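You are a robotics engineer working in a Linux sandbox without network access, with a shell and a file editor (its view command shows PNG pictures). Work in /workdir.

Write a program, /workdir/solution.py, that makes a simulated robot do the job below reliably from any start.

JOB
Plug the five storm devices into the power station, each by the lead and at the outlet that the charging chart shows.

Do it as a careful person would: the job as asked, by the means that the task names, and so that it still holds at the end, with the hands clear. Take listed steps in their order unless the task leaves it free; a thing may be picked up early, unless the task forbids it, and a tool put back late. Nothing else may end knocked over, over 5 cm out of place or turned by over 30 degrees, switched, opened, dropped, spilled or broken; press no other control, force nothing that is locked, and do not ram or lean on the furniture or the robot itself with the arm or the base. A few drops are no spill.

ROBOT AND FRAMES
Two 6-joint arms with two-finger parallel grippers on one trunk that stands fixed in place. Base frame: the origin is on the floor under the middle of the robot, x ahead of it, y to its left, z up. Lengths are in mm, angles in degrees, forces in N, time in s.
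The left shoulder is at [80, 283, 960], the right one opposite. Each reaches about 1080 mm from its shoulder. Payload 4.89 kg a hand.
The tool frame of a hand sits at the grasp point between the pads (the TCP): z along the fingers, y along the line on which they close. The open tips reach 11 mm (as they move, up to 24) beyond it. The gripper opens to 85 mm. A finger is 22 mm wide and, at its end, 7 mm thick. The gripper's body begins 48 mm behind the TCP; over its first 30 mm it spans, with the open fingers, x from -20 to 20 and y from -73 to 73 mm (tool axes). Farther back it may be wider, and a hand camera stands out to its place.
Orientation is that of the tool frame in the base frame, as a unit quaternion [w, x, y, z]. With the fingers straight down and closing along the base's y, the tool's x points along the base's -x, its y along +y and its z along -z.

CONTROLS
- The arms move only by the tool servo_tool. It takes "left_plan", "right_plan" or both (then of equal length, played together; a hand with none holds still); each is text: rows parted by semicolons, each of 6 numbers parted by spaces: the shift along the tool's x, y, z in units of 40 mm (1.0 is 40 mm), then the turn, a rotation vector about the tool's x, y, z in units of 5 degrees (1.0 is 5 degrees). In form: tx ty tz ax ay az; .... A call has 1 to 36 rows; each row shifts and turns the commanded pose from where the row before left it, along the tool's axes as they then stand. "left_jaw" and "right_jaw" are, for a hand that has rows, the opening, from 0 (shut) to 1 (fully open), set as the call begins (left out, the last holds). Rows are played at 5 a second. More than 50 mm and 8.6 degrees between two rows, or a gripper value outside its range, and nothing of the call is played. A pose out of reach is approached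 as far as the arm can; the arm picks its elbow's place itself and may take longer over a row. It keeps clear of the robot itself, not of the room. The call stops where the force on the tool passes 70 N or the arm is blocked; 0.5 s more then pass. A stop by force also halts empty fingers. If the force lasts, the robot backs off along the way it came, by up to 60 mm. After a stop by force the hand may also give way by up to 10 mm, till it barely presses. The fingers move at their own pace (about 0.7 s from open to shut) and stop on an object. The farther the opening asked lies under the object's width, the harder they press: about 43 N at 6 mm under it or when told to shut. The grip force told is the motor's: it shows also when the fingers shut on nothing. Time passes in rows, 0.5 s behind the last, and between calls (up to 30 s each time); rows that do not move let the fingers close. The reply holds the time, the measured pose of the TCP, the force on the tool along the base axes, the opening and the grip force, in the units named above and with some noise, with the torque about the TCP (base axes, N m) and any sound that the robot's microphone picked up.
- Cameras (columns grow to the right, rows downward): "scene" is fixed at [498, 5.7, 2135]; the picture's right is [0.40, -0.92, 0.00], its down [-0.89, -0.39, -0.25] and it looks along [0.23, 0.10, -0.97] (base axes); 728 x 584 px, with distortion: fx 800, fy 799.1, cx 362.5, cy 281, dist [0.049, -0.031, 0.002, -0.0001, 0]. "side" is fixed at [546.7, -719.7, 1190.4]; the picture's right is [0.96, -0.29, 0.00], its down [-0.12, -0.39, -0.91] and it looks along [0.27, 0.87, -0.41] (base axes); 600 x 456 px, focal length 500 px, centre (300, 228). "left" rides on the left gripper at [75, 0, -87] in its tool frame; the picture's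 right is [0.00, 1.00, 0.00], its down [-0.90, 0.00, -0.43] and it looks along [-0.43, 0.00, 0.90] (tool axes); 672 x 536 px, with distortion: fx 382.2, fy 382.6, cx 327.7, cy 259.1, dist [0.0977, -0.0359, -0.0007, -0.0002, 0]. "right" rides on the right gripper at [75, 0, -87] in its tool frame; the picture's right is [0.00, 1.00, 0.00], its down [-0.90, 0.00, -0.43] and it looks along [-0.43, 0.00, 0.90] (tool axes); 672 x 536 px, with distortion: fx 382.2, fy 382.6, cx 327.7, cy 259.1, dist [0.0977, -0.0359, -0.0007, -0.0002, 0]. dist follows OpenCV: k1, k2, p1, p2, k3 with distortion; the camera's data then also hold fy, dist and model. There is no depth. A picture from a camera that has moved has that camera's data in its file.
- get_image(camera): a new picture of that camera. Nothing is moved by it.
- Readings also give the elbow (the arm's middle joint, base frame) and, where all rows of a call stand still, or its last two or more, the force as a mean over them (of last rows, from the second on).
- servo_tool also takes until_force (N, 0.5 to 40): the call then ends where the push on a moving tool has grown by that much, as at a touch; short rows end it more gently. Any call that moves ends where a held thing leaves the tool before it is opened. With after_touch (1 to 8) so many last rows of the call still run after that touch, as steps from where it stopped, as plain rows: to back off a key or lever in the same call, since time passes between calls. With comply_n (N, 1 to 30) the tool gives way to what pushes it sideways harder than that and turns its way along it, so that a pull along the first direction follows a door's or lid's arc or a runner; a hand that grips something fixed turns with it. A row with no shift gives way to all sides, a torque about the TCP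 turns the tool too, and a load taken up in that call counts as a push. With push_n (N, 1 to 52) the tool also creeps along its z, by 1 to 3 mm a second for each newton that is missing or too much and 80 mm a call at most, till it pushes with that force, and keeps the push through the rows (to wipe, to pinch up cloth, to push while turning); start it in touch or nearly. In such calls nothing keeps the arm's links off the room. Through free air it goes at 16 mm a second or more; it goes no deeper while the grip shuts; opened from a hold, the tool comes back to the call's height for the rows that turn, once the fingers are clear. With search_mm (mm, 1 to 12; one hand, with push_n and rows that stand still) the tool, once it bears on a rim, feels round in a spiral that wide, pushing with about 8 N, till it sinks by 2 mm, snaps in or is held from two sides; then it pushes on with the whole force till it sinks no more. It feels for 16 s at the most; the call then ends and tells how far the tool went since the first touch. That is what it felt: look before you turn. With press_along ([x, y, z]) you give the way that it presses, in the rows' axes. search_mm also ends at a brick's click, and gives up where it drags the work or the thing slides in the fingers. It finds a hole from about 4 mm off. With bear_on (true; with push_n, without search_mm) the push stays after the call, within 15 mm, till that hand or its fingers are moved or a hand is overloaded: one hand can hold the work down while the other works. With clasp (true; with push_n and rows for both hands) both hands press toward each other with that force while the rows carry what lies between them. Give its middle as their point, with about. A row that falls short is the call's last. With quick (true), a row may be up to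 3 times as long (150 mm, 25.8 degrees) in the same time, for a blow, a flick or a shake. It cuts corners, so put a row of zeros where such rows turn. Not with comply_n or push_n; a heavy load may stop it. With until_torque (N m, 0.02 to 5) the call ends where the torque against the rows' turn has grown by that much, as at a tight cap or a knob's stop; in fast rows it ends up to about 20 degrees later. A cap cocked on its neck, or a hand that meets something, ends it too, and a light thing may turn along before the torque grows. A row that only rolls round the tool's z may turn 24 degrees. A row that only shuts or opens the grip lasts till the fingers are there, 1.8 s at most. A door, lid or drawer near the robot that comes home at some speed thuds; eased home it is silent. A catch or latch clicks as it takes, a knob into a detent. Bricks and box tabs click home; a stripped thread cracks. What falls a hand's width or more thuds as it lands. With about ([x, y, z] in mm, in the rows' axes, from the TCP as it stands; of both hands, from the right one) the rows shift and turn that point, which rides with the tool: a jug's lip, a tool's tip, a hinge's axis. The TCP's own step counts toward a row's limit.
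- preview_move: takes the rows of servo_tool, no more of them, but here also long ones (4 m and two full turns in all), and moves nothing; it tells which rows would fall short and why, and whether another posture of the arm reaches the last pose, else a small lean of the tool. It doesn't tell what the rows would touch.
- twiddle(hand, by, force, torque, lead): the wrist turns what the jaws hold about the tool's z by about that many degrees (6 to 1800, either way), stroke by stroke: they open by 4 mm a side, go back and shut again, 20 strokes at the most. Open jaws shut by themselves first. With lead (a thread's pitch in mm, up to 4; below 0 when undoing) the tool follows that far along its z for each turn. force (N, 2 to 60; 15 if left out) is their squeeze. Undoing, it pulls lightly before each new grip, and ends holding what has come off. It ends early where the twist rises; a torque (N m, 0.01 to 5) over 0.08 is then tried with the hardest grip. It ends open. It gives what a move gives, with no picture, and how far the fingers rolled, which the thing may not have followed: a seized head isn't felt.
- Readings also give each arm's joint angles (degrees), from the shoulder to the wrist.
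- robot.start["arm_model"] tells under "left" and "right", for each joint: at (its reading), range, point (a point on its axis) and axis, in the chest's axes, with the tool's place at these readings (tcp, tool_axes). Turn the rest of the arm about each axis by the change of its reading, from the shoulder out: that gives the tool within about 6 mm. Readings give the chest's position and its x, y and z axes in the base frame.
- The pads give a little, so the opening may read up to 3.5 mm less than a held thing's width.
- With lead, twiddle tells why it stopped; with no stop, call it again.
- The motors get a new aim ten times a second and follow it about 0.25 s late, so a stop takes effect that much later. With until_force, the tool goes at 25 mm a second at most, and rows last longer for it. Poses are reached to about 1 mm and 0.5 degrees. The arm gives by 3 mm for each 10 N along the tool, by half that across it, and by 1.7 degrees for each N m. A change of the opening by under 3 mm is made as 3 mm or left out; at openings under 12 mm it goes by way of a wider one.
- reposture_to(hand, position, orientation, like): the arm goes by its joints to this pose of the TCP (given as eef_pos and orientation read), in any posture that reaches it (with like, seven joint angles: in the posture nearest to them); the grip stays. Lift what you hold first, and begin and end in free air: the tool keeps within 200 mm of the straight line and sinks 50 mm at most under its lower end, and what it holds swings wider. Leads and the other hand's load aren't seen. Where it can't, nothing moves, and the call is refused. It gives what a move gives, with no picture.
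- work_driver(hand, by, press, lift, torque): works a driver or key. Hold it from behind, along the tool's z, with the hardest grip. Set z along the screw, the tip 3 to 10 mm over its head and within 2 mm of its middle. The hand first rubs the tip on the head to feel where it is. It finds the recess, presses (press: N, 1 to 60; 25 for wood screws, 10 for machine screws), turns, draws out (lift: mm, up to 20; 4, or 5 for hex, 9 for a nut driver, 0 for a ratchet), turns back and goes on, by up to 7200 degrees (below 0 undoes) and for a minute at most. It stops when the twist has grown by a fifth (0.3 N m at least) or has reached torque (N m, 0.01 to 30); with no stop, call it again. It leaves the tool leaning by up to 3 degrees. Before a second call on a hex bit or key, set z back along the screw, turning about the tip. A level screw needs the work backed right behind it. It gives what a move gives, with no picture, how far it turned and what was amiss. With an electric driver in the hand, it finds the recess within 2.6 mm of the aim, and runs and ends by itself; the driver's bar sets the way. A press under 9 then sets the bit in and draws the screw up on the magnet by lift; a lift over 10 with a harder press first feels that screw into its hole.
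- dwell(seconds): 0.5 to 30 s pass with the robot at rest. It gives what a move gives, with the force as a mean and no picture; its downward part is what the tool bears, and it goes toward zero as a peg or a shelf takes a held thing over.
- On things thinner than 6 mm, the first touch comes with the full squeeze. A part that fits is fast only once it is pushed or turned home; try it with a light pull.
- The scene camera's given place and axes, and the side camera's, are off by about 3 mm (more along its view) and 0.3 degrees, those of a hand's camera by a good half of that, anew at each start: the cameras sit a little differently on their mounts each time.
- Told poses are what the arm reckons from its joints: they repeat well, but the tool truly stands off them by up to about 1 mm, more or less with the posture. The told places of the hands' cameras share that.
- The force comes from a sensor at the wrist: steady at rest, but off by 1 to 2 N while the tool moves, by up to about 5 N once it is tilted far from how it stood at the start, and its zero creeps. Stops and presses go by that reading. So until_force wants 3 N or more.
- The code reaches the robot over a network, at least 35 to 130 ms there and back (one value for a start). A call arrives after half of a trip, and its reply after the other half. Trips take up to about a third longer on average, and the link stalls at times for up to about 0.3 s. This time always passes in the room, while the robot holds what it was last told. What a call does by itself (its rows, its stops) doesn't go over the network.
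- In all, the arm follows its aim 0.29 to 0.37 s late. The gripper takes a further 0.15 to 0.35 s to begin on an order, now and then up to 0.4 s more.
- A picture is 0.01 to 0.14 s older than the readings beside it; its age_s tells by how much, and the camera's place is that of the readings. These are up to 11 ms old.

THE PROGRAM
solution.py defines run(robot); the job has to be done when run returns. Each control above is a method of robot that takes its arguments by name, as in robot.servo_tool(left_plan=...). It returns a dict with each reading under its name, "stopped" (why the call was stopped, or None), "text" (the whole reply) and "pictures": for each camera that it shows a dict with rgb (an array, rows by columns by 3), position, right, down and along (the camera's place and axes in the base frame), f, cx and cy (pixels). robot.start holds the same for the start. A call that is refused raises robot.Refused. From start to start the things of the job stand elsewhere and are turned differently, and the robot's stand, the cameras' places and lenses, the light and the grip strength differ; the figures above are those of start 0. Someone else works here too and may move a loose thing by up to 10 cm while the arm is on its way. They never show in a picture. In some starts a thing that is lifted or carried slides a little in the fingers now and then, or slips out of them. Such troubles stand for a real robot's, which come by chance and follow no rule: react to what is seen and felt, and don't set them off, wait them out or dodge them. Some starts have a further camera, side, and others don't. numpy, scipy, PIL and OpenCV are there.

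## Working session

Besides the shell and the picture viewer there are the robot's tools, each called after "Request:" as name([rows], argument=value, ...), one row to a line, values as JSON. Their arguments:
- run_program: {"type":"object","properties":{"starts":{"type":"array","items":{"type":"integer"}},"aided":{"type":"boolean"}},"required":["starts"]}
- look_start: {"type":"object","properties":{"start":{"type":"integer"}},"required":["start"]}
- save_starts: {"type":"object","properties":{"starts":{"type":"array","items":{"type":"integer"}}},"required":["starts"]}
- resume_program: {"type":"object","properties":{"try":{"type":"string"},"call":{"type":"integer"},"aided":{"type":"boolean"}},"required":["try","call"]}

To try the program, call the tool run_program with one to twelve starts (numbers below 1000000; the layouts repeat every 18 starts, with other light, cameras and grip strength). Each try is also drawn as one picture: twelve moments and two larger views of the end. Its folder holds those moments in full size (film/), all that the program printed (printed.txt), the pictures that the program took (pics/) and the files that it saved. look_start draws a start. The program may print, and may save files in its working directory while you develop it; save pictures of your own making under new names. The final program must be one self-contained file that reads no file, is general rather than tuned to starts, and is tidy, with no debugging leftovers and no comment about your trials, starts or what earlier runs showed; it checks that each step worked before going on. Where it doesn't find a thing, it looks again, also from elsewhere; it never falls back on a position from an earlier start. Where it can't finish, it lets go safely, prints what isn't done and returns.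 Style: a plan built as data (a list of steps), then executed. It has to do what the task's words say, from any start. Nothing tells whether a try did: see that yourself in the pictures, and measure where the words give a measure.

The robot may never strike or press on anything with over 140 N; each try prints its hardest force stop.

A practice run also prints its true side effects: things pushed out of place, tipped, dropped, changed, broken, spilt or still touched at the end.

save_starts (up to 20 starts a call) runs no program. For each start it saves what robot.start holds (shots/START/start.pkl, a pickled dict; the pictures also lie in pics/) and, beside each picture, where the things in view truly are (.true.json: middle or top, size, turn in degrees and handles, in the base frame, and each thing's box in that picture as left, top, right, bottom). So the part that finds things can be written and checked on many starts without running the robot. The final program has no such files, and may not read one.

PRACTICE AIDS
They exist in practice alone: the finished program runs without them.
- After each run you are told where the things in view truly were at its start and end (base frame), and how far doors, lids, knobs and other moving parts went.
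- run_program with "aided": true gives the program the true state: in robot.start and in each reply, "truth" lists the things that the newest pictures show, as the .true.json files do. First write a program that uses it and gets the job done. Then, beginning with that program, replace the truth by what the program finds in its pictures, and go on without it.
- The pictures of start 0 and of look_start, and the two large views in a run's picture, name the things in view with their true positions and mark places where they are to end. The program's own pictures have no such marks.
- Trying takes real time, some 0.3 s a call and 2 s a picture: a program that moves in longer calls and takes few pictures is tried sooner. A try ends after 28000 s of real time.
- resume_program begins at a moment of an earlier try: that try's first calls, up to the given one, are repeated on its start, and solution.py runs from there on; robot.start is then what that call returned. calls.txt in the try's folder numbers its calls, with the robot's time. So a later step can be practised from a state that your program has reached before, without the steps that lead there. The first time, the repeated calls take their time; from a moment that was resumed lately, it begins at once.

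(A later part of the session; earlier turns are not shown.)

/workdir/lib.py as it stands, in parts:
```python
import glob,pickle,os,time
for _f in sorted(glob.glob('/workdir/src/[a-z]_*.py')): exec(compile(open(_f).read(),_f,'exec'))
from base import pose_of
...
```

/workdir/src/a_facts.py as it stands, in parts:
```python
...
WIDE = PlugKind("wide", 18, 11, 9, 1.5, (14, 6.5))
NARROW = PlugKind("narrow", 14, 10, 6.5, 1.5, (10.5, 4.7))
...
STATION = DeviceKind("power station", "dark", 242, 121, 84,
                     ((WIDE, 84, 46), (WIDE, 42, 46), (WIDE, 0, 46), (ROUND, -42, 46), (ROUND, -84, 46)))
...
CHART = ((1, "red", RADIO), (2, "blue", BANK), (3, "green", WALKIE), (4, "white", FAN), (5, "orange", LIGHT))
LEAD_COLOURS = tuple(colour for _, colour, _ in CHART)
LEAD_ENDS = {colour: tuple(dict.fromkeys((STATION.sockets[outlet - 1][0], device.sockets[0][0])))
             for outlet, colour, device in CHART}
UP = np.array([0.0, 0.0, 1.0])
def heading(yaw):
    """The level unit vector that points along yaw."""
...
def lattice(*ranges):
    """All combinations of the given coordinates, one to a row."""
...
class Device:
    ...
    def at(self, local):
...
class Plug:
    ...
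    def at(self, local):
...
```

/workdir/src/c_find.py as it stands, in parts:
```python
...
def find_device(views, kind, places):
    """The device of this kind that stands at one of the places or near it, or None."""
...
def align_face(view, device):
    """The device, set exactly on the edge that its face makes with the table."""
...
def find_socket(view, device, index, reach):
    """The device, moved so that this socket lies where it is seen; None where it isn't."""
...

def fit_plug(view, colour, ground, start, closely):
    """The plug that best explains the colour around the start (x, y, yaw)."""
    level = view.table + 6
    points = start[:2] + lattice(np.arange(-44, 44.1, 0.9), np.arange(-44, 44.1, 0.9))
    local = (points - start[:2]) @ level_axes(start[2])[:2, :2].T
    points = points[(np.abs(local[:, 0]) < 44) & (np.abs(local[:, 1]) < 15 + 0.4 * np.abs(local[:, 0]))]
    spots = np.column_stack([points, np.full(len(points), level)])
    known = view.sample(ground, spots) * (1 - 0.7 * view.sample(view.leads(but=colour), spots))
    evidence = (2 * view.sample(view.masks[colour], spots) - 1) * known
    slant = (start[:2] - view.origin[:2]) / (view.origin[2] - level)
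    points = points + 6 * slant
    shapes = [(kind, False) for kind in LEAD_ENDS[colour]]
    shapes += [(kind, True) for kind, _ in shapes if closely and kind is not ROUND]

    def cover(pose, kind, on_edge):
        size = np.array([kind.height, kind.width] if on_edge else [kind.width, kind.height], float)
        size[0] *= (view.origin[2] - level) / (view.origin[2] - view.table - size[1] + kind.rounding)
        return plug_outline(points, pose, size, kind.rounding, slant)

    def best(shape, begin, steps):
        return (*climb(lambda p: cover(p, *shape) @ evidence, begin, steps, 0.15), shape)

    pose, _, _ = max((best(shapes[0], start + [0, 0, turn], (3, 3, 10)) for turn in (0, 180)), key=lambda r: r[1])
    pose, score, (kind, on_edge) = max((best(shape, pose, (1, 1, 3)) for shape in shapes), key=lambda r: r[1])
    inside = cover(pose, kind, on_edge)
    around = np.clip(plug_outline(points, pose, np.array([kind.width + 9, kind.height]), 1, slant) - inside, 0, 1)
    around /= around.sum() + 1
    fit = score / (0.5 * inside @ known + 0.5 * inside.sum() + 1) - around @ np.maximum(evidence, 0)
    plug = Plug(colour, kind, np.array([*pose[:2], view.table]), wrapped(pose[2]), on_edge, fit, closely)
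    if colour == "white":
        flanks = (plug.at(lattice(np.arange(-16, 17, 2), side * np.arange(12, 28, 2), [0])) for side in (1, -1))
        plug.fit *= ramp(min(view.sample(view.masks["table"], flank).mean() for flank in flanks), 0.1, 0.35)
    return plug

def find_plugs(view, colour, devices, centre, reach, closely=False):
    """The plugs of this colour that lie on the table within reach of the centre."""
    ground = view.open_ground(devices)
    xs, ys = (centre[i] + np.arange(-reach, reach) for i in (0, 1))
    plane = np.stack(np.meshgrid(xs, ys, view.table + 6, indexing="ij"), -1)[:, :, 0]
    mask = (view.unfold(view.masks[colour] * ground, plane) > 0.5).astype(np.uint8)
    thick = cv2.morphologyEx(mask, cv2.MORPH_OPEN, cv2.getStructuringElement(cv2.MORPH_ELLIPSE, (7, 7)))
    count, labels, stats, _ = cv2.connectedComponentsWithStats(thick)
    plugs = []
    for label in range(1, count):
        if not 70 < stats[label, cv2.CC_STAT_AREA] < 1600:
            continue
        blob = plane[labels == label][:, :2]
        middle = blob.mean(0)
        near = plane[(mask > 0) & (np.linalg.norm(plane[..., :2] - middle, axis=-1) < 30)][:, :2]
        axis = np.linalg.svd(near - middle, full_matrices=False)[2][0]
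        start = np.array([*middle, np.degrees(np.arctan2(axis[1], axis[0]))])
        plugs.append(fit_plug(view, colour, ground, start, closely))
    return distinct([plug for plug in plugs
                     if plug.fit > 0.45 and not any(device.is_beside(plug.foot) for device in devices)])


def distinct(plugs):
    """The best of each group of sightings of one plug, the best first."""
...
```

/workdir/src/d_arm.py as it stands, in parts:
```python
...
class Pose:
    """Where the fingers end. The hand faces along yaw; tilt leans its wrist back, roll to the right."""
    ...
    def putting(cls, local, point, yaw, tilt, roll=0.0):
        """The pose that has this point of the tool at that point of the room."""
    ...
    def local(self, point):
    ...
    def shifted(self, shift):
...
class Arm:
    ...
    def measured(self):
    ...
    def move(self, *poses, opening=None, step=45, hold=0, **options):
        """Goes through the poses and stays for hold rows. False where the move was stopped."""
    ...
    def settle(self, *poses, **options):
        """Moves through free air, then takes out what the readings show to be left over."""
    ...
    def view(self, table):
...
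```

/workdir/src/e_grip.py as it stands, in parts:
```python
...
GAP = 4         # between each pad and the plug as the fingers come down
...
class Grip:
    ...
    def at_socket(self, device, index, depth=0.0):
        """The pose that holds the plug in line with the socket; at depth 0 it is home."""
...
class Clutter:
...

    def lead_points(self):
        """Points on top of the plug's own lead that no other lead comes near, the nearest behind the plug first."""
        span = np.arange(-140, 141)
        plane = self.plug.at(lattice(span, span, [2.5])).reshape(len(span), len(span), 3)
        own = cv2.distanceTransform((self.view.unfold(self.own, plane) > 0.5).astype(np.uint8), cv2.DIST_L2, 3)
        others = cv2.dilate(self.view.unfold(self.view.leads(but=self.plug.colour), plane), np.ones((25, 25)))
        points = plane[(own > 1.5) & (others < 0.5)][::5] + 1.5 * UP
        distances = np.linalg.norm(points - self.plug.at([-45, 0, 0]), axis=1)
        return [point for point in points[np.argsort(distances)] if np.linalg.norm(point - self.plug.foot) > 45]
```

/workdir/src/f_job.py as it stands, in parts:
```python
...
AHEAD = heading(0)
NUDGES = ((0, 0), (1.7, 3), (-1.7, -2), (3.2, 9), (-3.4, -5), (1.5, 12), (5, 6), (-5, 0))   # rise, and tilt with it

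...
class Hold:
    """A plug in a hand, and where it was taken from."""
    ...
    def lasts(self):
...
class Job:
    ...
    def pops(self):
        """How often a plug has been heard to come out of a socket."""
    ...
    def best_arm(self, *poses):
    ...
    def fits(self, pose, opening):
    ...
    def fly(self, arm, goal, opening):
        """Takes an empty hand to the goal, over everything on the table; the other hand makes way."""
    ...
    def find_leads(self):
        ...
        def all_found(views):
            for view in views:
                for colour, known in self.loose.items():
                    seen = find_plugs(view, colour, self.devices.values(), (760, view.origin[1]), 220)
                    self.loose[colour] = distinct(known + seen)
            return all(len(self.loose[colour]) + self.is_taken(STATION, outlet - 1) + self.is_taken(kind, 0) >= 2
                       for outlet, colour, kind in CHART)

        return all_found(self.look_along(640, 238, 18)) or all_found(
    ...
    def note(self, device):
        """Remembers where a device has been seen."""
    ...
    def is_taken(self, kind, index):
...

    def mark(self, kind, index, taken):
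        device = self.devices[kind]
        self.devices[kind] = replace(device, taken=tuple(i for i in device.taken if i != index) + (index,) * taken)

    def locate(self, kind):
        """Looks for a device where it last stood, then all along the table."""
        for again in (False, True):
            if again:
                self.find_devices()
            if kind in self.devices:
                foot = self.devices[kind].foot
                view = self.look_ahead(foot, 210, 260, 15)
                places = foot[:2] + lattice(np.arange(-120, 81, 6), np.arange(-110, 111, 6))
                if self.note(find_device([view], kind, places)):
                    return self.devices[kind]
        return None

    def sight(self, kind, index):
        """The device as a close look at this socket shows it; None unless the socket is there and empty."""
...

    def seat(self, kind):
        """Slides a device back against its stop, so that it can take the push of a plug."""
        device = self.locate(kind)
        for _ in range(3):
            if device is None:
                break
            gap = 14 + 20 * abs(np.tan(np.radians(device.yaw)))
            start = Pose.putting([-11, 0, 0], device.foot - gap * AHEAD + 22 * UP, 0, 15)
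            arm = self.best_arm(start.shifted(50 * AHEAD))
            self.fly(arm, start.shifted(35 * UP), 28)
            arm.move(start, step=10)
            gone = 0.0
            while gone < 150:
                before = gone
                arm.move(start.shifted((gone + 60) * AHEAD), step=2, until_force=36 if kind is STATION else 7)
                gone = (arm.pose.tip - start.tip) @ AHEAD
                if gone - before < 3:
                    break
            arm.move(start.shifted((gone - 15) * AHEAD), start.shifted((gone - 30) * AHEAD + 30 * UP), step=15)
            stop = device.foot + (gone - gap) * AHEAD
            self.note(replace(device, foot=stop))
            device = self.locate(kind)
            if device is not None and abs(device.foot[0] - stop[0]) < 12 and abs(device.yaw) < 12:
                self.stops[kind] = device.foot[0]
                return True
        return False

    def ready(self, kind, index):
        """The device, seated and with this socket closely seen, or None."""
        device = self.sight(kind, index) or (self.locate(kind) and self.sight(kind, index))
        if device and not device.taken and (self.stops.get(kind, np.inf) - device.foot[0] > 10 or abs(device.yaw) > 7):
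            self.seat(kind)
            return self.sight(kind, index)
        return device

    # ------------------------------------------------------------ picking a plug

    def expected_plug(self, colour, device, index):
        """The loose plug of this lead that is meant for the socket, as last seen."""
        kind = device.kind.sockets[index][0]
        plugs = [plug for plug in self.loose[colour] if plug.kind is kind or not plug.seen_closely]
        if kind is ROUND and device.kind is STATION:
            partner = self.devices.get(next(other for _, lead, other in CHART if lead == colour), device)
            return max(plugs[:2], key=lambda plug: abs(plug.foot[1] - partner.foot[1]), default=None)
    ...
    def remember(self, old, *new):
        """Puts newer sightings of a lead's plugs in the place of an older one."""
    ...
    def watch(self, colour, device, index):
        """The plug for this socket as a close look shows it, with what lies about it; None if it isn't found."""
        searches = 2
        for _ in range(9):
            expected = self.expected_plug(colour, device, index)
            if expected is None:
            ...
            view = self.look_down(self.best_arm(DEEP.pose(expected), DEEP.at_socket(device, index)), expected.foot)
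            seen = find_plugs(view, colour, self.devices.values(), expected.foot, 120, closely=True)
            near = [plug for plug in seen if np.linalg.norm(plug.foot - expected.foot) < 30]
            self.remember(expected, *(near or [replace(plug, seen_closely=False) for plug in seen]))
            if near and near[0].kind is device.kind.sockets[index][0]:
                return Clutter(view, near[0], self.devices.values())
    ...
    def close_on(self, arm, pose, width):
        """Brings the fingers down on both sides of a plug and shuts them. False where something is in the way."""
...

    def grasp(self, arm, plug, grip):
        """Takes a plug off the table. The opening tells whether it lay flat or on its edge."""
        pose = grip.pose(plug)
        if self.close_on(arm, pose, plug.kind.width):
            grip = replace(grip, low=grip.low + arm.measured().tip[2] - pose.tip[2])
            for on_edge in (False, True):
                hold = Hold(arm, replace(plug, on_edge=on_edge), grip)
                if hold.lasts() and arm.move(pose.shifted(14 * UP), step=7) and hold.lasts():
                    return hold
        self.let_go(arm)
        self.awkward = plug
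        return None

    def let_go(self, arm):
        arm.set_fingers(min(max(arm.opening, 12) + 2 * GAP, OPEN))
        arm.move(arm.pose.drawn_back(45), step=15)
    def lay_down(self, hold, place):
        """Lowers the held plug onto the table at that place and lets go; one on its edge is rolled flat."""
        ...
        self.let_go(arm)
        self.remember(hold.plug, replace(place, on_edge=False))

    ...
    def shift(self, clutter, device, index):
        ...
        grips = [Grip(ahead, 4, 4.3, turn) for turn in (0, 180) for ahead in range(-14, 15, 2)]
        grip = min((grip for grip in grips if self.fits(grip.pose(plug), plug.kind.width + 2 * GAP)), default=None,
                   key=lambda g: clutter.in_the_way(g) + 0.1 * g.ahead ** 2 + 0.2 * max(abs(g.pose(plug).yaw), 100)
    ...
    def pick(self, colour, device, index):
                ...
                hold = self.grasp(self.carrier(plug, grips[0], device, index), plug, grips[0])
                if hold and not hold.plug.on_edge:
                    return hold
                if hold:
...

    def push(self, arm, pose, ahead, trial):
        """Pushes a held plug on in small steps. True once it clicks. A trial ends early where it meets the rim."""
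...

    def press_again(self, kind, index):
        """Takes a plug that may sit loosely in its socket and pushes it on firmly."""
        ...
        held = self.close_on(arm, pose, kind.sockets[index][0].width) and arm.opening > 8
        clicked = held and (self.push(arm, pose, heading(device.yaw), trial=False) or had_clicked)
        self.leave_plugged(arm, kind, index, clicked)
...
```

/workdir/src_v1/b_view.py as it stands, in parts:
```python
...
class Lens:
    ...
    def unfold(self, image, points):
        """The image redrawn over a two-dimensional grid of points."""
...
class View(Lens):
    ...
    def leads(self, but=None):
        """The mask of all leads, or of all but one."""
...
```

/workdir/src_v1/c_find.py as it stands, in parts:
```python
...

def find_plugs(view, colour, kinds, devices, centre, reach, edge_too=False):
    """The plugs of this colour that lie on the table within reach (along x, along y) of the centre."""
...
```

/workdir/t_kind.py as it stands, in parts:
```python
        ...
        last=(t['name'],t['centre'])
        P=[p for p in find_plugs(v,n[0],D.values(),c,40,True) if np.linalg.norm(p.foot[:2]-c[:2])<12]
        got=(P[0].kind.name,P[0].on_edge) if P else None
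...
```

```bash
cd /workdir; cat > ed.py <<'E'
def sub(path,old,new,cnt=1):
    s=open(path).read(); assert s.count(old)>=1,(path,old); open(path,'w').write(s.replace(old,new,cnt))
def between(path,start,end,new):
    s=open(path).read(); i=s.index(start); j=s.index(end,i) if end else len(s); open(path,'w').write(s[:i]+new+s[j:])
A,B,C,D,G,J=('/workdir/src/'+n for n in ('a_facts.py','b_view.py','c_find.py','d_arm.py','e_grip.py','f_job.py'))
E
python - <<'E'
from ed import *
between(A,'LEAD_ENDS =','\nUP =','''LEAD_SOCKETS = {colour: ((STATION, outlet - 1), (device, 0)) for outlet, colour, device in CHART}
''')
sub(C,"def fit_plug(view, colour, ground, start, closely):","def fit_plug(view, colour, kinds, ground, start, closely):")
sub(C,"for kind in LEAD_ENDS[colour]]","for kind in dict.fromkeys(kinds)]")
sub(C,"def find_plugs(view, colour, devices,","def find_plugs(view, colour, kinds, devices,")
sub(C,"fit_plug(view, colour, ground, start, closely))","fit_plug(view, colour, kinds, ground, start, closely))")
sub(C,'''    pose, score, (kind, on_edge) = max((best(shape, pose, (1, 1, 3)) for shape in shapes), key=lambda r: r[1])
''','''    fits = [best(shape, pose, (1, 1, 3)) for shape in shapes]
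    pose, score, (kind, on_edge) = max(fits, key=lambda r: r[1] * (0.97 if r[2][1] else 1))
''')
between(G,"    def lead_points(self):",None,'''    def lead_points(self):
        """Points on top of the plug's own lead; first those close behind the plug and clear of other leads."""
        span = np.arange(-140, 141)
        plane = self.plug.at(lattice(span, span, [2.5])).reshape(len(span), len(span), 3)
        own = cv2.distanceTransform((self.view.unfold(self.own, plane) > 0.5).astype(np.uint8), cv2.DIST_L2, 3)
        crowded = cv2.dilate(self.view.unfold(self.view.leads(but=self.plug.colour), plane), np.ones((23, 23)))
        usable = (own > 1.5) & (np.linalg.norm(plane - self.plug.foot, axis=-1) > 42)
        costs = np.linalg.norm(plane - self.plug.at([-45, 0, 0]), axis=-1) + 45 * crowded
        return plane[usable][np.argsort(costs[usable])][::5] + 1.5 * UP
''')
sub(J,'''                for colour, known in self.loose.items():
                    seen = find_plugs(view, colour, self.devices.values(), (760, view.origin[1]), 220)
                    self.loose[colour] = distinct(known + seen)
            return all(len(self.loose[colour]) + self.is_taken(STATION, outlet - 1) + self.is_taken(kind, 0) >= 2
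                       for outlet, colour, kind in CHART)
''','''                for colour in filter(self.free_ends, LEAD_COLOURS):
                    seen = find_plugs(view, colour, self.free_ends(colour), self.devices.values(),
                                      (760, view.origin[1]), 220)
                    self.loose[colour] = distinct(self.loose[colour] + seen)
            return all(len(self.loose[colour]) >= len(self.free_ends(colour)) for colour in LEAD_COLOURS)
''')
sub(J,'''    def mark(self''','''    def free_ends(self, colour):
        """The kinds of this lead's plugs that are in no socket yet."""
        return [kind.sockets[index][0] for kind, index in LEAD_SOCKETS[colour] if not self.is_taken(kind, index)]

    def mark(self''')
sub(J,'''                if self.note(find_device([view], kind, places)):
                    return self.devices[kind]
''','''                device = find_device([view], kind, places)
                if device is not None:
                    return self.note(align_face(view, device))
''')
between(J,"    def seat(self, kind):","    # ------------------------------------------------------------ picking",'''    def slide_back(self, device, squaring):
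        """Pushes a device with the fingertips till it stops; returns where its foot should then be."""
        gap = 14 + 20 * abs(np.tan(np.radians(device.yaw)))
        start = Pose.putting([-11, 0, 0], device.foot - gap * AHEAD + 22 * UP, 0, 15)
        arm = self.best_arm(start.shifted(50 * AHEAD))
        force = 36 if device.kind is STATION else 7
        self.fly(arm, start.shifted(35 * UP), 28)
        arm.move(start, step=10)
        gone = 0.0
        while gone < 150:
            before = gone
            arm.move(start.shifted((gone + 60) * AHEAD), step=2, until_force=force)
            gone = (arm.pose.tip - start.tip) @ AHEAD
            if gone - before < 3:
                break
        if squaring:
            slant = np.sin(np.radians(device.yaw))
            arm.move(arm.pose.shifted([2 + 40 * abs(slant), device.kind.depth * slant, 0]), step=1.5, until_force=20)
        arm.move(arm.pose.shifted(-15 * AHEAD), arm.pose.shifted(30 * (UP - AHEAD)), step=15)
        return device.foot + (gone - gap) * AHEAD

    def seat(self, kind):
        """Slides a device squarely back against its stop, so that it can take the push of a plug."""
        device, at_stop = self.locate(kind), False
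        for _ in range(3):
            if device is None:
                return False
            stop = self.slide_back(device, squaring=at_stop)
            self.note(replace(device, foot=stop))
            device = self.locate(kind)
            at_stop = device is not None and abs(device.foot[0] - stop[0]) < 12
            if at_stop:
                self.stops[kind] = device.foot[0]
                if abs(device.yaw) < 2.6:
                    break
        return at_stop

    def ready(self, kind, index):
        """The device, seated and with this socket closely seen, or None."""
        device = self.sight(kind, index) or (self.locate(kind) and self.sight(kind, index))
        if device and not device.taken and (self.stops.get(kind, np.inf) - device.foot[0] > 12 or abs(device.yaw) > 4):
            self.seat(kind)
            return self.sight(kind, index)
        return device

''')
sub(J,"seen = find_plugs(view, colour, self.devices.values(), expected.foot, 120, closely=True)","seen = find_plugs(view, colour, self.free_ends(colour), self.devices.values(), expected.foot, 120, True)")
sub(J,"            if near and near[0].kind is device.kind.sockets[index][0]:","            if near and (near[0].kind is device.kind.sockets[index][0] or near[0].on_edge):")
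between(J,"    def grasp(self","    def let_go",'''    def grasp(self, arm, plug, grip):
        """Lifts a plug off the table. The opening tells which plug it is, and whether it lay on its edge."""
        pose = grip.pose(plug)
        if self.close_on(arm, pose, WIDE.width if plug.on_edge else plug.width):
            ways = [replace(plug, kind=kind, on_edge=on_edge)
                    for kind in self.free_ends(plug.colour) for on_edge in (False, True)]
            hold = Hold(arm, min(ways, key=lambda way: abs(way.width - arm.opening)),
                        replace(grip, low=grip.low + arm.measured().tip[2] - pose.tip[2]))
            if hold.lasts() and arm.move(pose.shifted(14 * UP), step=7) and hold.lasts():
                return hold
        self.let_go(arm)
        self.awkward = plug
        return None

''')
sub(J,"self.remember(hold.plug, replace(place, on_edge=False))","self.remember(hold.plug, replace(place, kind=hold.plug.kind, on_edge=False, seen_closely=False))")
sub(J,"self.fits(grip.pose(plug), plug.kind.width + 2 * GAP)), default=None","self.fits(grip.pose(plug), WIDE.width + 2 * GAP)), default=None")
sub(J,'''                if hold and not hold.plug.on_edge:
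                    return hold''','''                if hold and hold.plug.kind is plug.kind and not hold.plug.on_edge:
                    return hold''')
between(J,"    def push(self","    def press_again",'''    def push(self, arm, ahead, trial):
        """Pushes a held plug on in small steps, giving way sideways. True once it clicks.

        A trial ends early where the plug stands on the socket's rim."""
        snaps, rest = arm.heard.count("snap"), arm.force
        loads, places, aside = [0.0], [arm.pose.tip @ ahead], np.zeros(3)
        for _ in range(26):
            moved = arm.move(arm.pose.shifted(2 * ahead + 0.1 * aside), hold=2)
            if arm.heard.count("snap") > snaps:
                return True
            felt = arm.force - rest
            loads.append(max(-felt @ ahead, loads[-1]))
            places.append(arm.measured().tip @ ahead)
            aside = (felt - (felt @ ahead) * ahead) * (loads[-1] > 3)
            sunk = np.interp(16, loads, places) - np.interp(5, loads, places)
            if not moved or arm.opening < 8 or loads[-1] > 48 or (trial and loads[-1] > 16 and sunk < 1.4):
                break
        return False

    def press_home(self, hold, device, index):
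        """Tries the held plug in the socket, a little higher or lower each time: CLICKED, STUCK or MISSED."""
        arm, ahead, left = hold.arm, heading(device.yaw), heading(device.yaw + 90)
        socket = device.socket(index)
        pin = hold.grip.at_socket(device, index, -hold.plug.kind.pin).local(socket)
        seen = find_socket(arm.view(self.table), device, index, (6, 6))
        for rise, tilt in NUDGES:
            if seen is not None:
                socket = socket + (seen.socket(index) - socket) @ left * left
            start = Pose.putting(pin, socket + rise * UP - 2 * ahead, device.yaw, hold.grip.tilt + tilt)
            if arm.settle(start, step=4) and self.push(arm, ahead, trial=True):
                return CLICKED
            if not hold.lasts():
                return STUCK
            arm.move(start.shifted(-6 * ahead), step=5, hold=1)
            seen = find_socket(arm.view(self.table), device, index, (6, 6))
            if seen is None:        # the pin has stayed in the socket and drawn the device along
                return CLICKED if self.push(arm, ahead, trial=False) else STUCK
        return MISSED

    def leave_plugged(self, arm, kind, index, clicked):
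        """Lets go of a plug that is, or may be, in its socket."""
        self.mark(kind, index, True)
        self.clicks[kind, index] = self.pops() if clicked else None
        arm.move(arm.measured())
        self.let_go(arm)

    def insert(self, hold, device, index):
        """Carries the plug to the socket and pushes it home; failing that, puts it back."""
        arm, route = hold.arm, self.route(hold, device, index)
        if arm.settle(*route, step=18) and hold.lasts():
            outcome = self.press_home(hold, device, index)
            if outcome != MISSED:
                self.remember(hold.plug)
                self.leave_plugged(arm, device.kind, index, outcome == CLICKED)
                return
            if arm.move(*route[::-1], step=18) and hold.lasts():
                self.lay_down(hold, hold.plug)
                self.awkward = hold.plug
                return
        self.remember(hold.plug, replace(hold.plug, foot=np.array([*arm.pose.tip[:2], self.table])))
        self.let_go(arm)

''')
sub(J,"self.push(arm, pose, heading(device.yaw), trial=False)","self.push(arm, heading(device.yaw), trial=False)")
sub(J,"NUDGES =",'CLICKED, STUCK, MISSED = "clicked", "stuck", "missed"\nNUDGES =')
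sub('/workdir/t_kind.py',"find_plugs(v,n[0],D","find_plugs(v,n[0],(WIDE,NARROW),D")
E
python t_kind.py 025 022_start27 | tail -22 | cut -c1-200; ./build.sh dev
```

```text
022_start27/p028 blue narrow plug [ 720. -312.  752.] None 1 []
022_start27/p065 blue narrow plug [ 710. -303.  747.] ('narrow', True) -11 0.85
022_start27/p066 blue narrow plug [ 736. -288.  747.] ('narrow', True) -3 0.86
022_start27/p067 blue narrow plug [ 716. -314.  747.] ('narrow', True) -1 0.85
022_start27/p068 blue narrow plug [ 738. -291.  747.] ('narrow', True) -3 0.84
022_start27/p069 blue narrow plug [ 723. -321.  747.] ('narrow', True) 0 0.85
022_start27/p070 blue narrow plug [ 706. -350.  748.] ('narrow', True) -2 0.87
022_start27/p079 blue narrow plug [ 687. -359.  750.] ('wide', True) -1 0.88
022_start27/p080 blue narrow plug [ 656. -370.  749.] ('wide', True) -1 0.86
022_start27/p081 blue narrow plug [ 626. -378.  747.] ('narrow', True) 0 0.85
022_start27/p082 blue narrow plug [ 655. -367.  749.] ('wide', True) 0 0.83
022_start27/p083 blue narrow plug [ 625. -377.  747.] ('narrow', True) 0 0.85
022_start27/p084 blue narrow plug [ 654. -366.  749.] ('narrow', True) 0 0.87
022_start27/p086 blue narrow plug [ 624. -376.  747.] ('narrow', True) 0 0.85
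022_start27/p087 blue narrow plug [ 653. -365.  749.] ('narrow', True) 0 0.87
022_start27/p088 blue narrow plug [ 623. -376.  747.] ('narrow', True) 1 0.85
022_start27/p089 blue narrow plug [ 652. -365.  749.] ('narrow', True) 0 0.87
022_start27/p090 blue narrow plug [ 623. -376.  747.] ('narrow', True) 2 0.85
022_start27/p091 blue narrow plug [ 652. -365.  749.] ('narrow', True) 0 0.87
Counter({('wide', ('wide', False)): 46, ('narrow', ('narrow', False)): 34, ('narrow', ('narrow', True)): 15, ('narrow', ('wide', True)): 3, ('narrow', None): 1})
1360 solution.py
```

```bash
cd /workdir && wc -l src/*.py solution.py && cat build.sh && cat src/a_facts.py src/b_view.py
```

```text
   142 src/a_facts.py
   134 src/b_view.py
   215 src/c_find.py
   174 src/d_arm.py
    81 src/e_grip.py
   529 src/f_job.py
  1360 solution.py
  2635 total
#!/bin/bash
# build.sh [final|dev] [experiment.py]
cd /workdir
if [ "$1" = final ]; then cat src/[a-z]_*.py > solution.py; else cat src/[a-z]_*.py dev_tail.py $2 > solution.py; fi
python -m py_compile solution.py && wc -l solution.py
"""Plugs the five storm devices into the power station as the charging chart shows.

The hands' cameras find the devices, their sockets and the plugs. Each device is first slid
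home against its stop; then the leads go into the station, and last into the devices.
Lengths are in mm, angles in degrees, forces in N; heights count from the table's top.
"""
from dataclasses import dataclass, replace
from functools import cache, cached_property

import cv2
import numpy as np
from scipy.ndimage import map_coordinates
from scipy.optimize import minimize
from scipy.spatial.transform import Rotation

# ---------------------------------------------------------------- what the things are like


@dataclass(frozen=True)
class PlugKind:
    name: str
    width: float
    height: float
    pin: float          # length of the metal part
    rounding: float
    rim: tuple          # width and height of the rim of its socket


WIDE = PlugKind("wide", 18, 11, 9, 1.5, (14, 6.5))
NARROW = PlugKind("narrow", 14, 10, 6.5, 1.5, (10.5, 4.7))
ROUND = PlugKind("round", 12, 12, 10, 4, (7.5, 7.5))
BODY = 28               # length of every plug's body


@dataclass(frozen=True)
class DeviceKind:
    name: str
    colour: str         # of its front face
    width: float
    depth: float
    height: float
    sockets: tuple      # (plug kind, distance to the left of the face's middle, height)
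    tall_parts: tuple = ()   # boxes: (from depth, to depth, from left, to left, top)


STATION = DeviceKind("power station", "dark", 242, 121, 84,
                     ((WIDE, 84, 46), (WIDE, 42, 46), (WIDE, 0, 46), (ROUND, -42, 46), (ROUND, -84, 46)))
RADIO = DeviceKind("weather radio", "red", 120, 50, 70, ((NARROW, -25, 30),),
                   ((12, 38, -50, -25, 82), (20, 45, 44, 56, 142)))
BANK = DeviceKind("power bank", "blue", 56, 105, 36, ((NARROW, 0, 22),))
WALKIE = DeviceKind("walkie-talkie", "dark", 58, 80, 40, ((NARROW, 0, 23),), ((42, 80, -26, 26, 166),))
FAN = DeviceKind("battery fan", "neutral", 84, 90, 40, ((ROUND, 0, 24),), ((46, 90, -54, 54, 162),))
LIGHT = DeviceKind("searchlight", "orange", 58, 100, 44, ((ROUND, 0, 26),), ((32, 100, -30, 30, 108),))
DEVICES = (FAN, RADIO, STATION, BANK, LIGHT, WALKIE)

# The charging chart: outlet, lead, device.
CHART = ((1, "red", RADIO), (2, "blue", BANK), (3, "green", WALKIE), (4, "white", FAN), (5, "orange", LIGHT))
LEAD_COLOURS = tuple(colour for _, colour, _ in CHART)
LEAD_SOCKETS = {colour: ((STATION, outlet - 1), (device, 0)) for outlet, colour, device in CHART}

UP = np.array([0.0, 0.0, 1.0])


def heading(yaw):
    """The level unit vector that points along yaw."""
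    return np.array([np.cos(np.radians(yaw)), np.sin(np.radians(yaw)), 0.0])


def level_axes(yaw):
    """Rows: ahead, to the left, up."""
    return np.array([heading(yaw), heading(yaw + 90), UP])


def wrapped(angle):
    return (angle + 180) % 360 - 180


def lattice(*ranges):
    """All combinations of the given coordinates, one to a row."""
    return np.stack(np.meshgrid(*ranges, indexing="ij"), -1).reshape(-1, len(ranges)).astype(float)


def ramp(value, zero, one):
    return np.clip((value - zero) / (one - zero), 0, 1)


def climb(score, start, steps, tolerance=0.05):
    """The place near start where score is highest, and the score there."""
    start = np.array(start, float)
    simplex = np.vstack([start, start + np.diag(steps)])
    best = minimize(lambda x: -score(x), start, method="Nelder-Mead",
                    options={"initial_simplex": simplex, "xatol": tolerance, "fatol": np.inf, "maxfev": 250})
    return best.x, -best.fun


@dataclass
class Device:
    """A device as it stands: the foot of its face's middle, the way into the face, its filled sockets."""
    kind: DeviceKind
    foot: np.ndarray
    yaw: float
    taken: tuple = ()

    def at(self, local):
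        return self.foot + np.asarray(local, float) @ level_axes(self.yaw)

    def socket(self, index):
        _, left, height = self.kind.sockets[index]
        return self.at([0, left, height])

    def boxes(self):
        kind = self.kind
        return ((0, kind.depth, -kind.width / 2, kind.width / 2, kind.height),) + kind.tall_parts

    def plug_boxes(self):
        return tuple((-BODY - 10, 0, left - plug.width / 2, left + plug.width / 2, height + plug.height / 2)
                     for plug, left, height in (self.kind.sockets[index] for index in self.taken))

    def is_beside(self, point):
        """Whether the point lies behind the face's line, next to the device or in it."""
        depth, left, _ = level_axes(self.yaw) @ (point - self.foot)
        return depth > 5 and abs(left) < self.kind.width / 2 + 35


@dataclass
class Plug:
    """A plug as it lies: the point of the table under its body's middle, and where it points."""
    colour: str
    kind: PlugKind
    foot: np.ndarray
    yaw: float
    on_edge: bool = False
    fit: float = 0.0
    seen_closely: bool = False

    @property
    def width(self):
        return self.kind.height if self.on_edge else self.kind.width

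    def at(self, local):
        return self.foot + np.asarray(local, float) @ level_axes(self.yaw)


# ---------------------------------------------------------------- pictures

TABLE_TINT = np.array([135, 160, 180], np.float32) / 255


class Lens:
    """The geometry of one picture; shift corrects the camera's told place."""

    def __init__(self, picture, shift=0.0):
        self.origin = np.array(picture["position"], float) + shift
        self.axes = np.array([picture["right"], picture["down"], picture["along"]], float)
        self.focal = np.array([picture["f"], picture.get("fy", picture["f"])], float)
        self.centre = np.array([picture["cx"], picture["cy"]], float)
        self.dist = np.array(picture.get("dist", np.zeros(5)), float)

    def project(self, points):
        local = (np.asarray(points, float) - self.origin) @ self.axes.T
        depth = np.maximum(local[..., 2], 1e-3)
        x, y = np.clip(local[..., 0] / depth, -1.3, 1.3), np.clip(local[..., 1] / depth, -1.3, 1.3)
        k1, k2, p1, p2, k3 = self.dist
        r = x * x + y * y
        gain = 1 + r * (k1 + r * (k2 + r * k3))
        bent = np.stack([x * gain + 2 * p1 * x * y + p2 * (r + 2 * x * x),
                         y * gain + p1 * (r + 2 * y * y) + 2 * p2 * x * y], -1)
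        return bent * self.focal + self.centre

    def sample(self, image, points, outside=0.0):
        """The values of a one-channel image where the points show."""
        pixels = np.moveaxis(self.project(points)[..., ::-1], -1, 0)
        return map_coordinates(image, pixels, order=1, cval=outside)

    def unfold(self, image, points):
        """The image redrawn over a two-dimensional grid of points."""
        pixels = self.project(points).astype(np.float32)
        return cv2.remap(image, pixels[..., 0], pixels[..., 1], cv2.INTER_LINEAR)


class View(Lens):
    """A hand camera's picture of the table, with a soft mask for each colour that matters."""

    def __init__(self, picture, shift, table, jaws_open):
        super().__init__(picture, shift)
        self.table = table
        raw = cv2.GaussianBlur(picture["rgb"].astype(np.float32) / 255, (0, 0), 0.6) + 0.004
        rows, columns = np.indices(raw.shape[:2])
        down, across = (rows - self.centre[1]) / self.focal[1], np.abs(columns - self.centre[0]) / self.focal[0]
        free = down < 0.11
        self.rgb = raw * TABLE_TINT / self._table_colour(raw[free])
        if jaws_open:
            free |= (across < 0.35) & (down < 0.55)
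        self.free = free.astype(np.float32)
        self.masks = self._colour_masks()

    @staticmethod
    def _table_colour(pixels):
        red, green, blue = pixels[::7].T
        pale_blue = (red > 0.5 * blue) & (red < 0.97 * blue) & (green > red) & (blue > 0.2)
        return np.median(pixels[::7][pale_blue] if pale_blue.mean() > 0.1 else pixels, axis=0)

    def _colour_masks(self):
        hue, saturation, value = cv2.split(cv2.cvtColor(self.rgb, cv2.COLOR_RGB2HSV))

        def tint(middle, half, vivid):
            off = np.abs(wrapped(hue - middle))
            return ramp(off, half + 3, half - 3) * ramp(saturation, vivid - 0.07, vivid + 0.07)

        def warmth(rgb):
            return np.log(rgb[..., 0] / rgb[..., 2])

        pale = ramp(saturation, 0.42, 0.32) * ramp(value, 0.28, 0.38)
        ground = np.where(pale[..., None] > 0.5, self.rgb, TABLE_TINT)[::4, ::4]
        ground = cv2.medianBlur(np.clip(ground * 170, 1, 255).astype(np.uint8), 25).astype(np.float32) / 170
        ground = cv2.resize(ground, self.rgb.shape[1::-1])
        neutral = pale * ramp(warmth(self.rgb) - warmth(TABLE_TINT), 0.08, 0.15) * ramp(saturation, 0.24, 0.16)
        whiter = np.minimum(np.log(self.rgb[..., 0] / ground[..., 0]) + 0.06, 2 * (warmth(self.rgb) - warmth(ground)))
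        white = pale * ramp(whiter, 0.11, 0.24) * ramp(saturation, 0.26, 0.18)
        masks = {
            "red": tint(355, 18, 0.42) * ramp(value, 0.16, 0.24),
            "orange": tint(28, 15, 0.42) * ramp(value, 0.3, 0.4),
            "green": tint(135, 28, 0.42) * ramp(value, 0.16, 0.24),
            "blue": tint(220, 13, 0.56) * ramp(value, 0.28, 0.36),
            "teal": tint(190, 14, 0.42) * ramp(value, 0.18, 0.26),
            "dark": ramp(value, 0.42, 0.30),
            "white": white,
            "neutral": neutral,
            "table": pale * (1 - neutral) * ramp(np.abs(hue - 208), 40, 28),
        }
        return {name: mask.astype(np.float32) for name, mask in masks.items()}

    def leads(self, but=None):
        """The mask of all leads, or of all but one."""
        return np.max([self.masks[colour] for colour in LEAD_COLOURS if colour != but], axis=0)

    def without(self, mask, corners):
        """The mask, wiped where the box with these corners shows."""
        mask = mask.copy()
        pixels = self.project(corners[(corners - self.origin) @ self.axes[2] > 20])
        if len(pixels) >= 3:
            cv2.fillConvexPoly(mask, cv2.convexHull(np.round(pixels).astype(np.int32)), 0.0)
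        return mask

    def open_ground(self, devices):
        """The mask of what is hidden neither by the fingers nor by a device or a plug in it."""
        mask = self.free
        for device in devices:
            for near, far, right, left, top in device.boxes():
                mask = self.without(mask, device.at(lattice((near - 1, far + 40), (right - 2, left + 2), (0, top + 2))))
            for index in device.taken:
                _, left, height = device.kind.sockets[index]
                mask = self.without(mask, device.at(lattice((-34, 0), (-11, 11), (-7, 7)) + [0, left, height]))
        return mask


def mount_error(picture, tcp, axes):
    """How far the camera truly sits from its told place (tool axes), by the open pads' edges."""
    edges = (((-7, 42.6, 12.3), (7, 42.6, 12.3), (0, -0.6, 1)),      # each: from, to, towards the bright side
             ((-11, 42.6, -13), (-11, 42.6, 6), (-1, -0.6, 0)),
             ((11, 44.1, -21), (11, 44.1, 8), (0, 1, 0)))
    mirrors = (np.array([1, 1, 1]), np.array([1, -1, 1]))
    points = np.vstack([np.linspace(a, b, 14) * m for a, b, _ in edges for m in mirrors])
    across = 0.45 * np.vstack([np.tile(n * m, (14, 1)) for _, _, n in edges for m in mirrors])
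    lens = Lens(picture)
    grey = cv2.GaussianBlur(np.sqrt(picture["rgb"].astype(np.float32).mean(2)), (0, 0), 0.8)

    def contrast(errors):
        seen = points - np.atleast_2d(errors)[:, None]
        bright, dim = (lens.sample(grey, tcp + (seen + side * across) @ axes.T) for side in (1, -1))
        return (bright - dim).mean(1)

    coarse = lattice(np.arange(-6, 6.1, 0.75), np.arange(-5, 5.1, 0.6), np.arange(-9, 9.1, 1.0))
    error, score = climb(lambda e: contrast(e)[0], coarse[np.argmax(contrast(coarse))], (0.4, 0.4, 0.4), 0.02)
    return error if score > 1.5 else None
```

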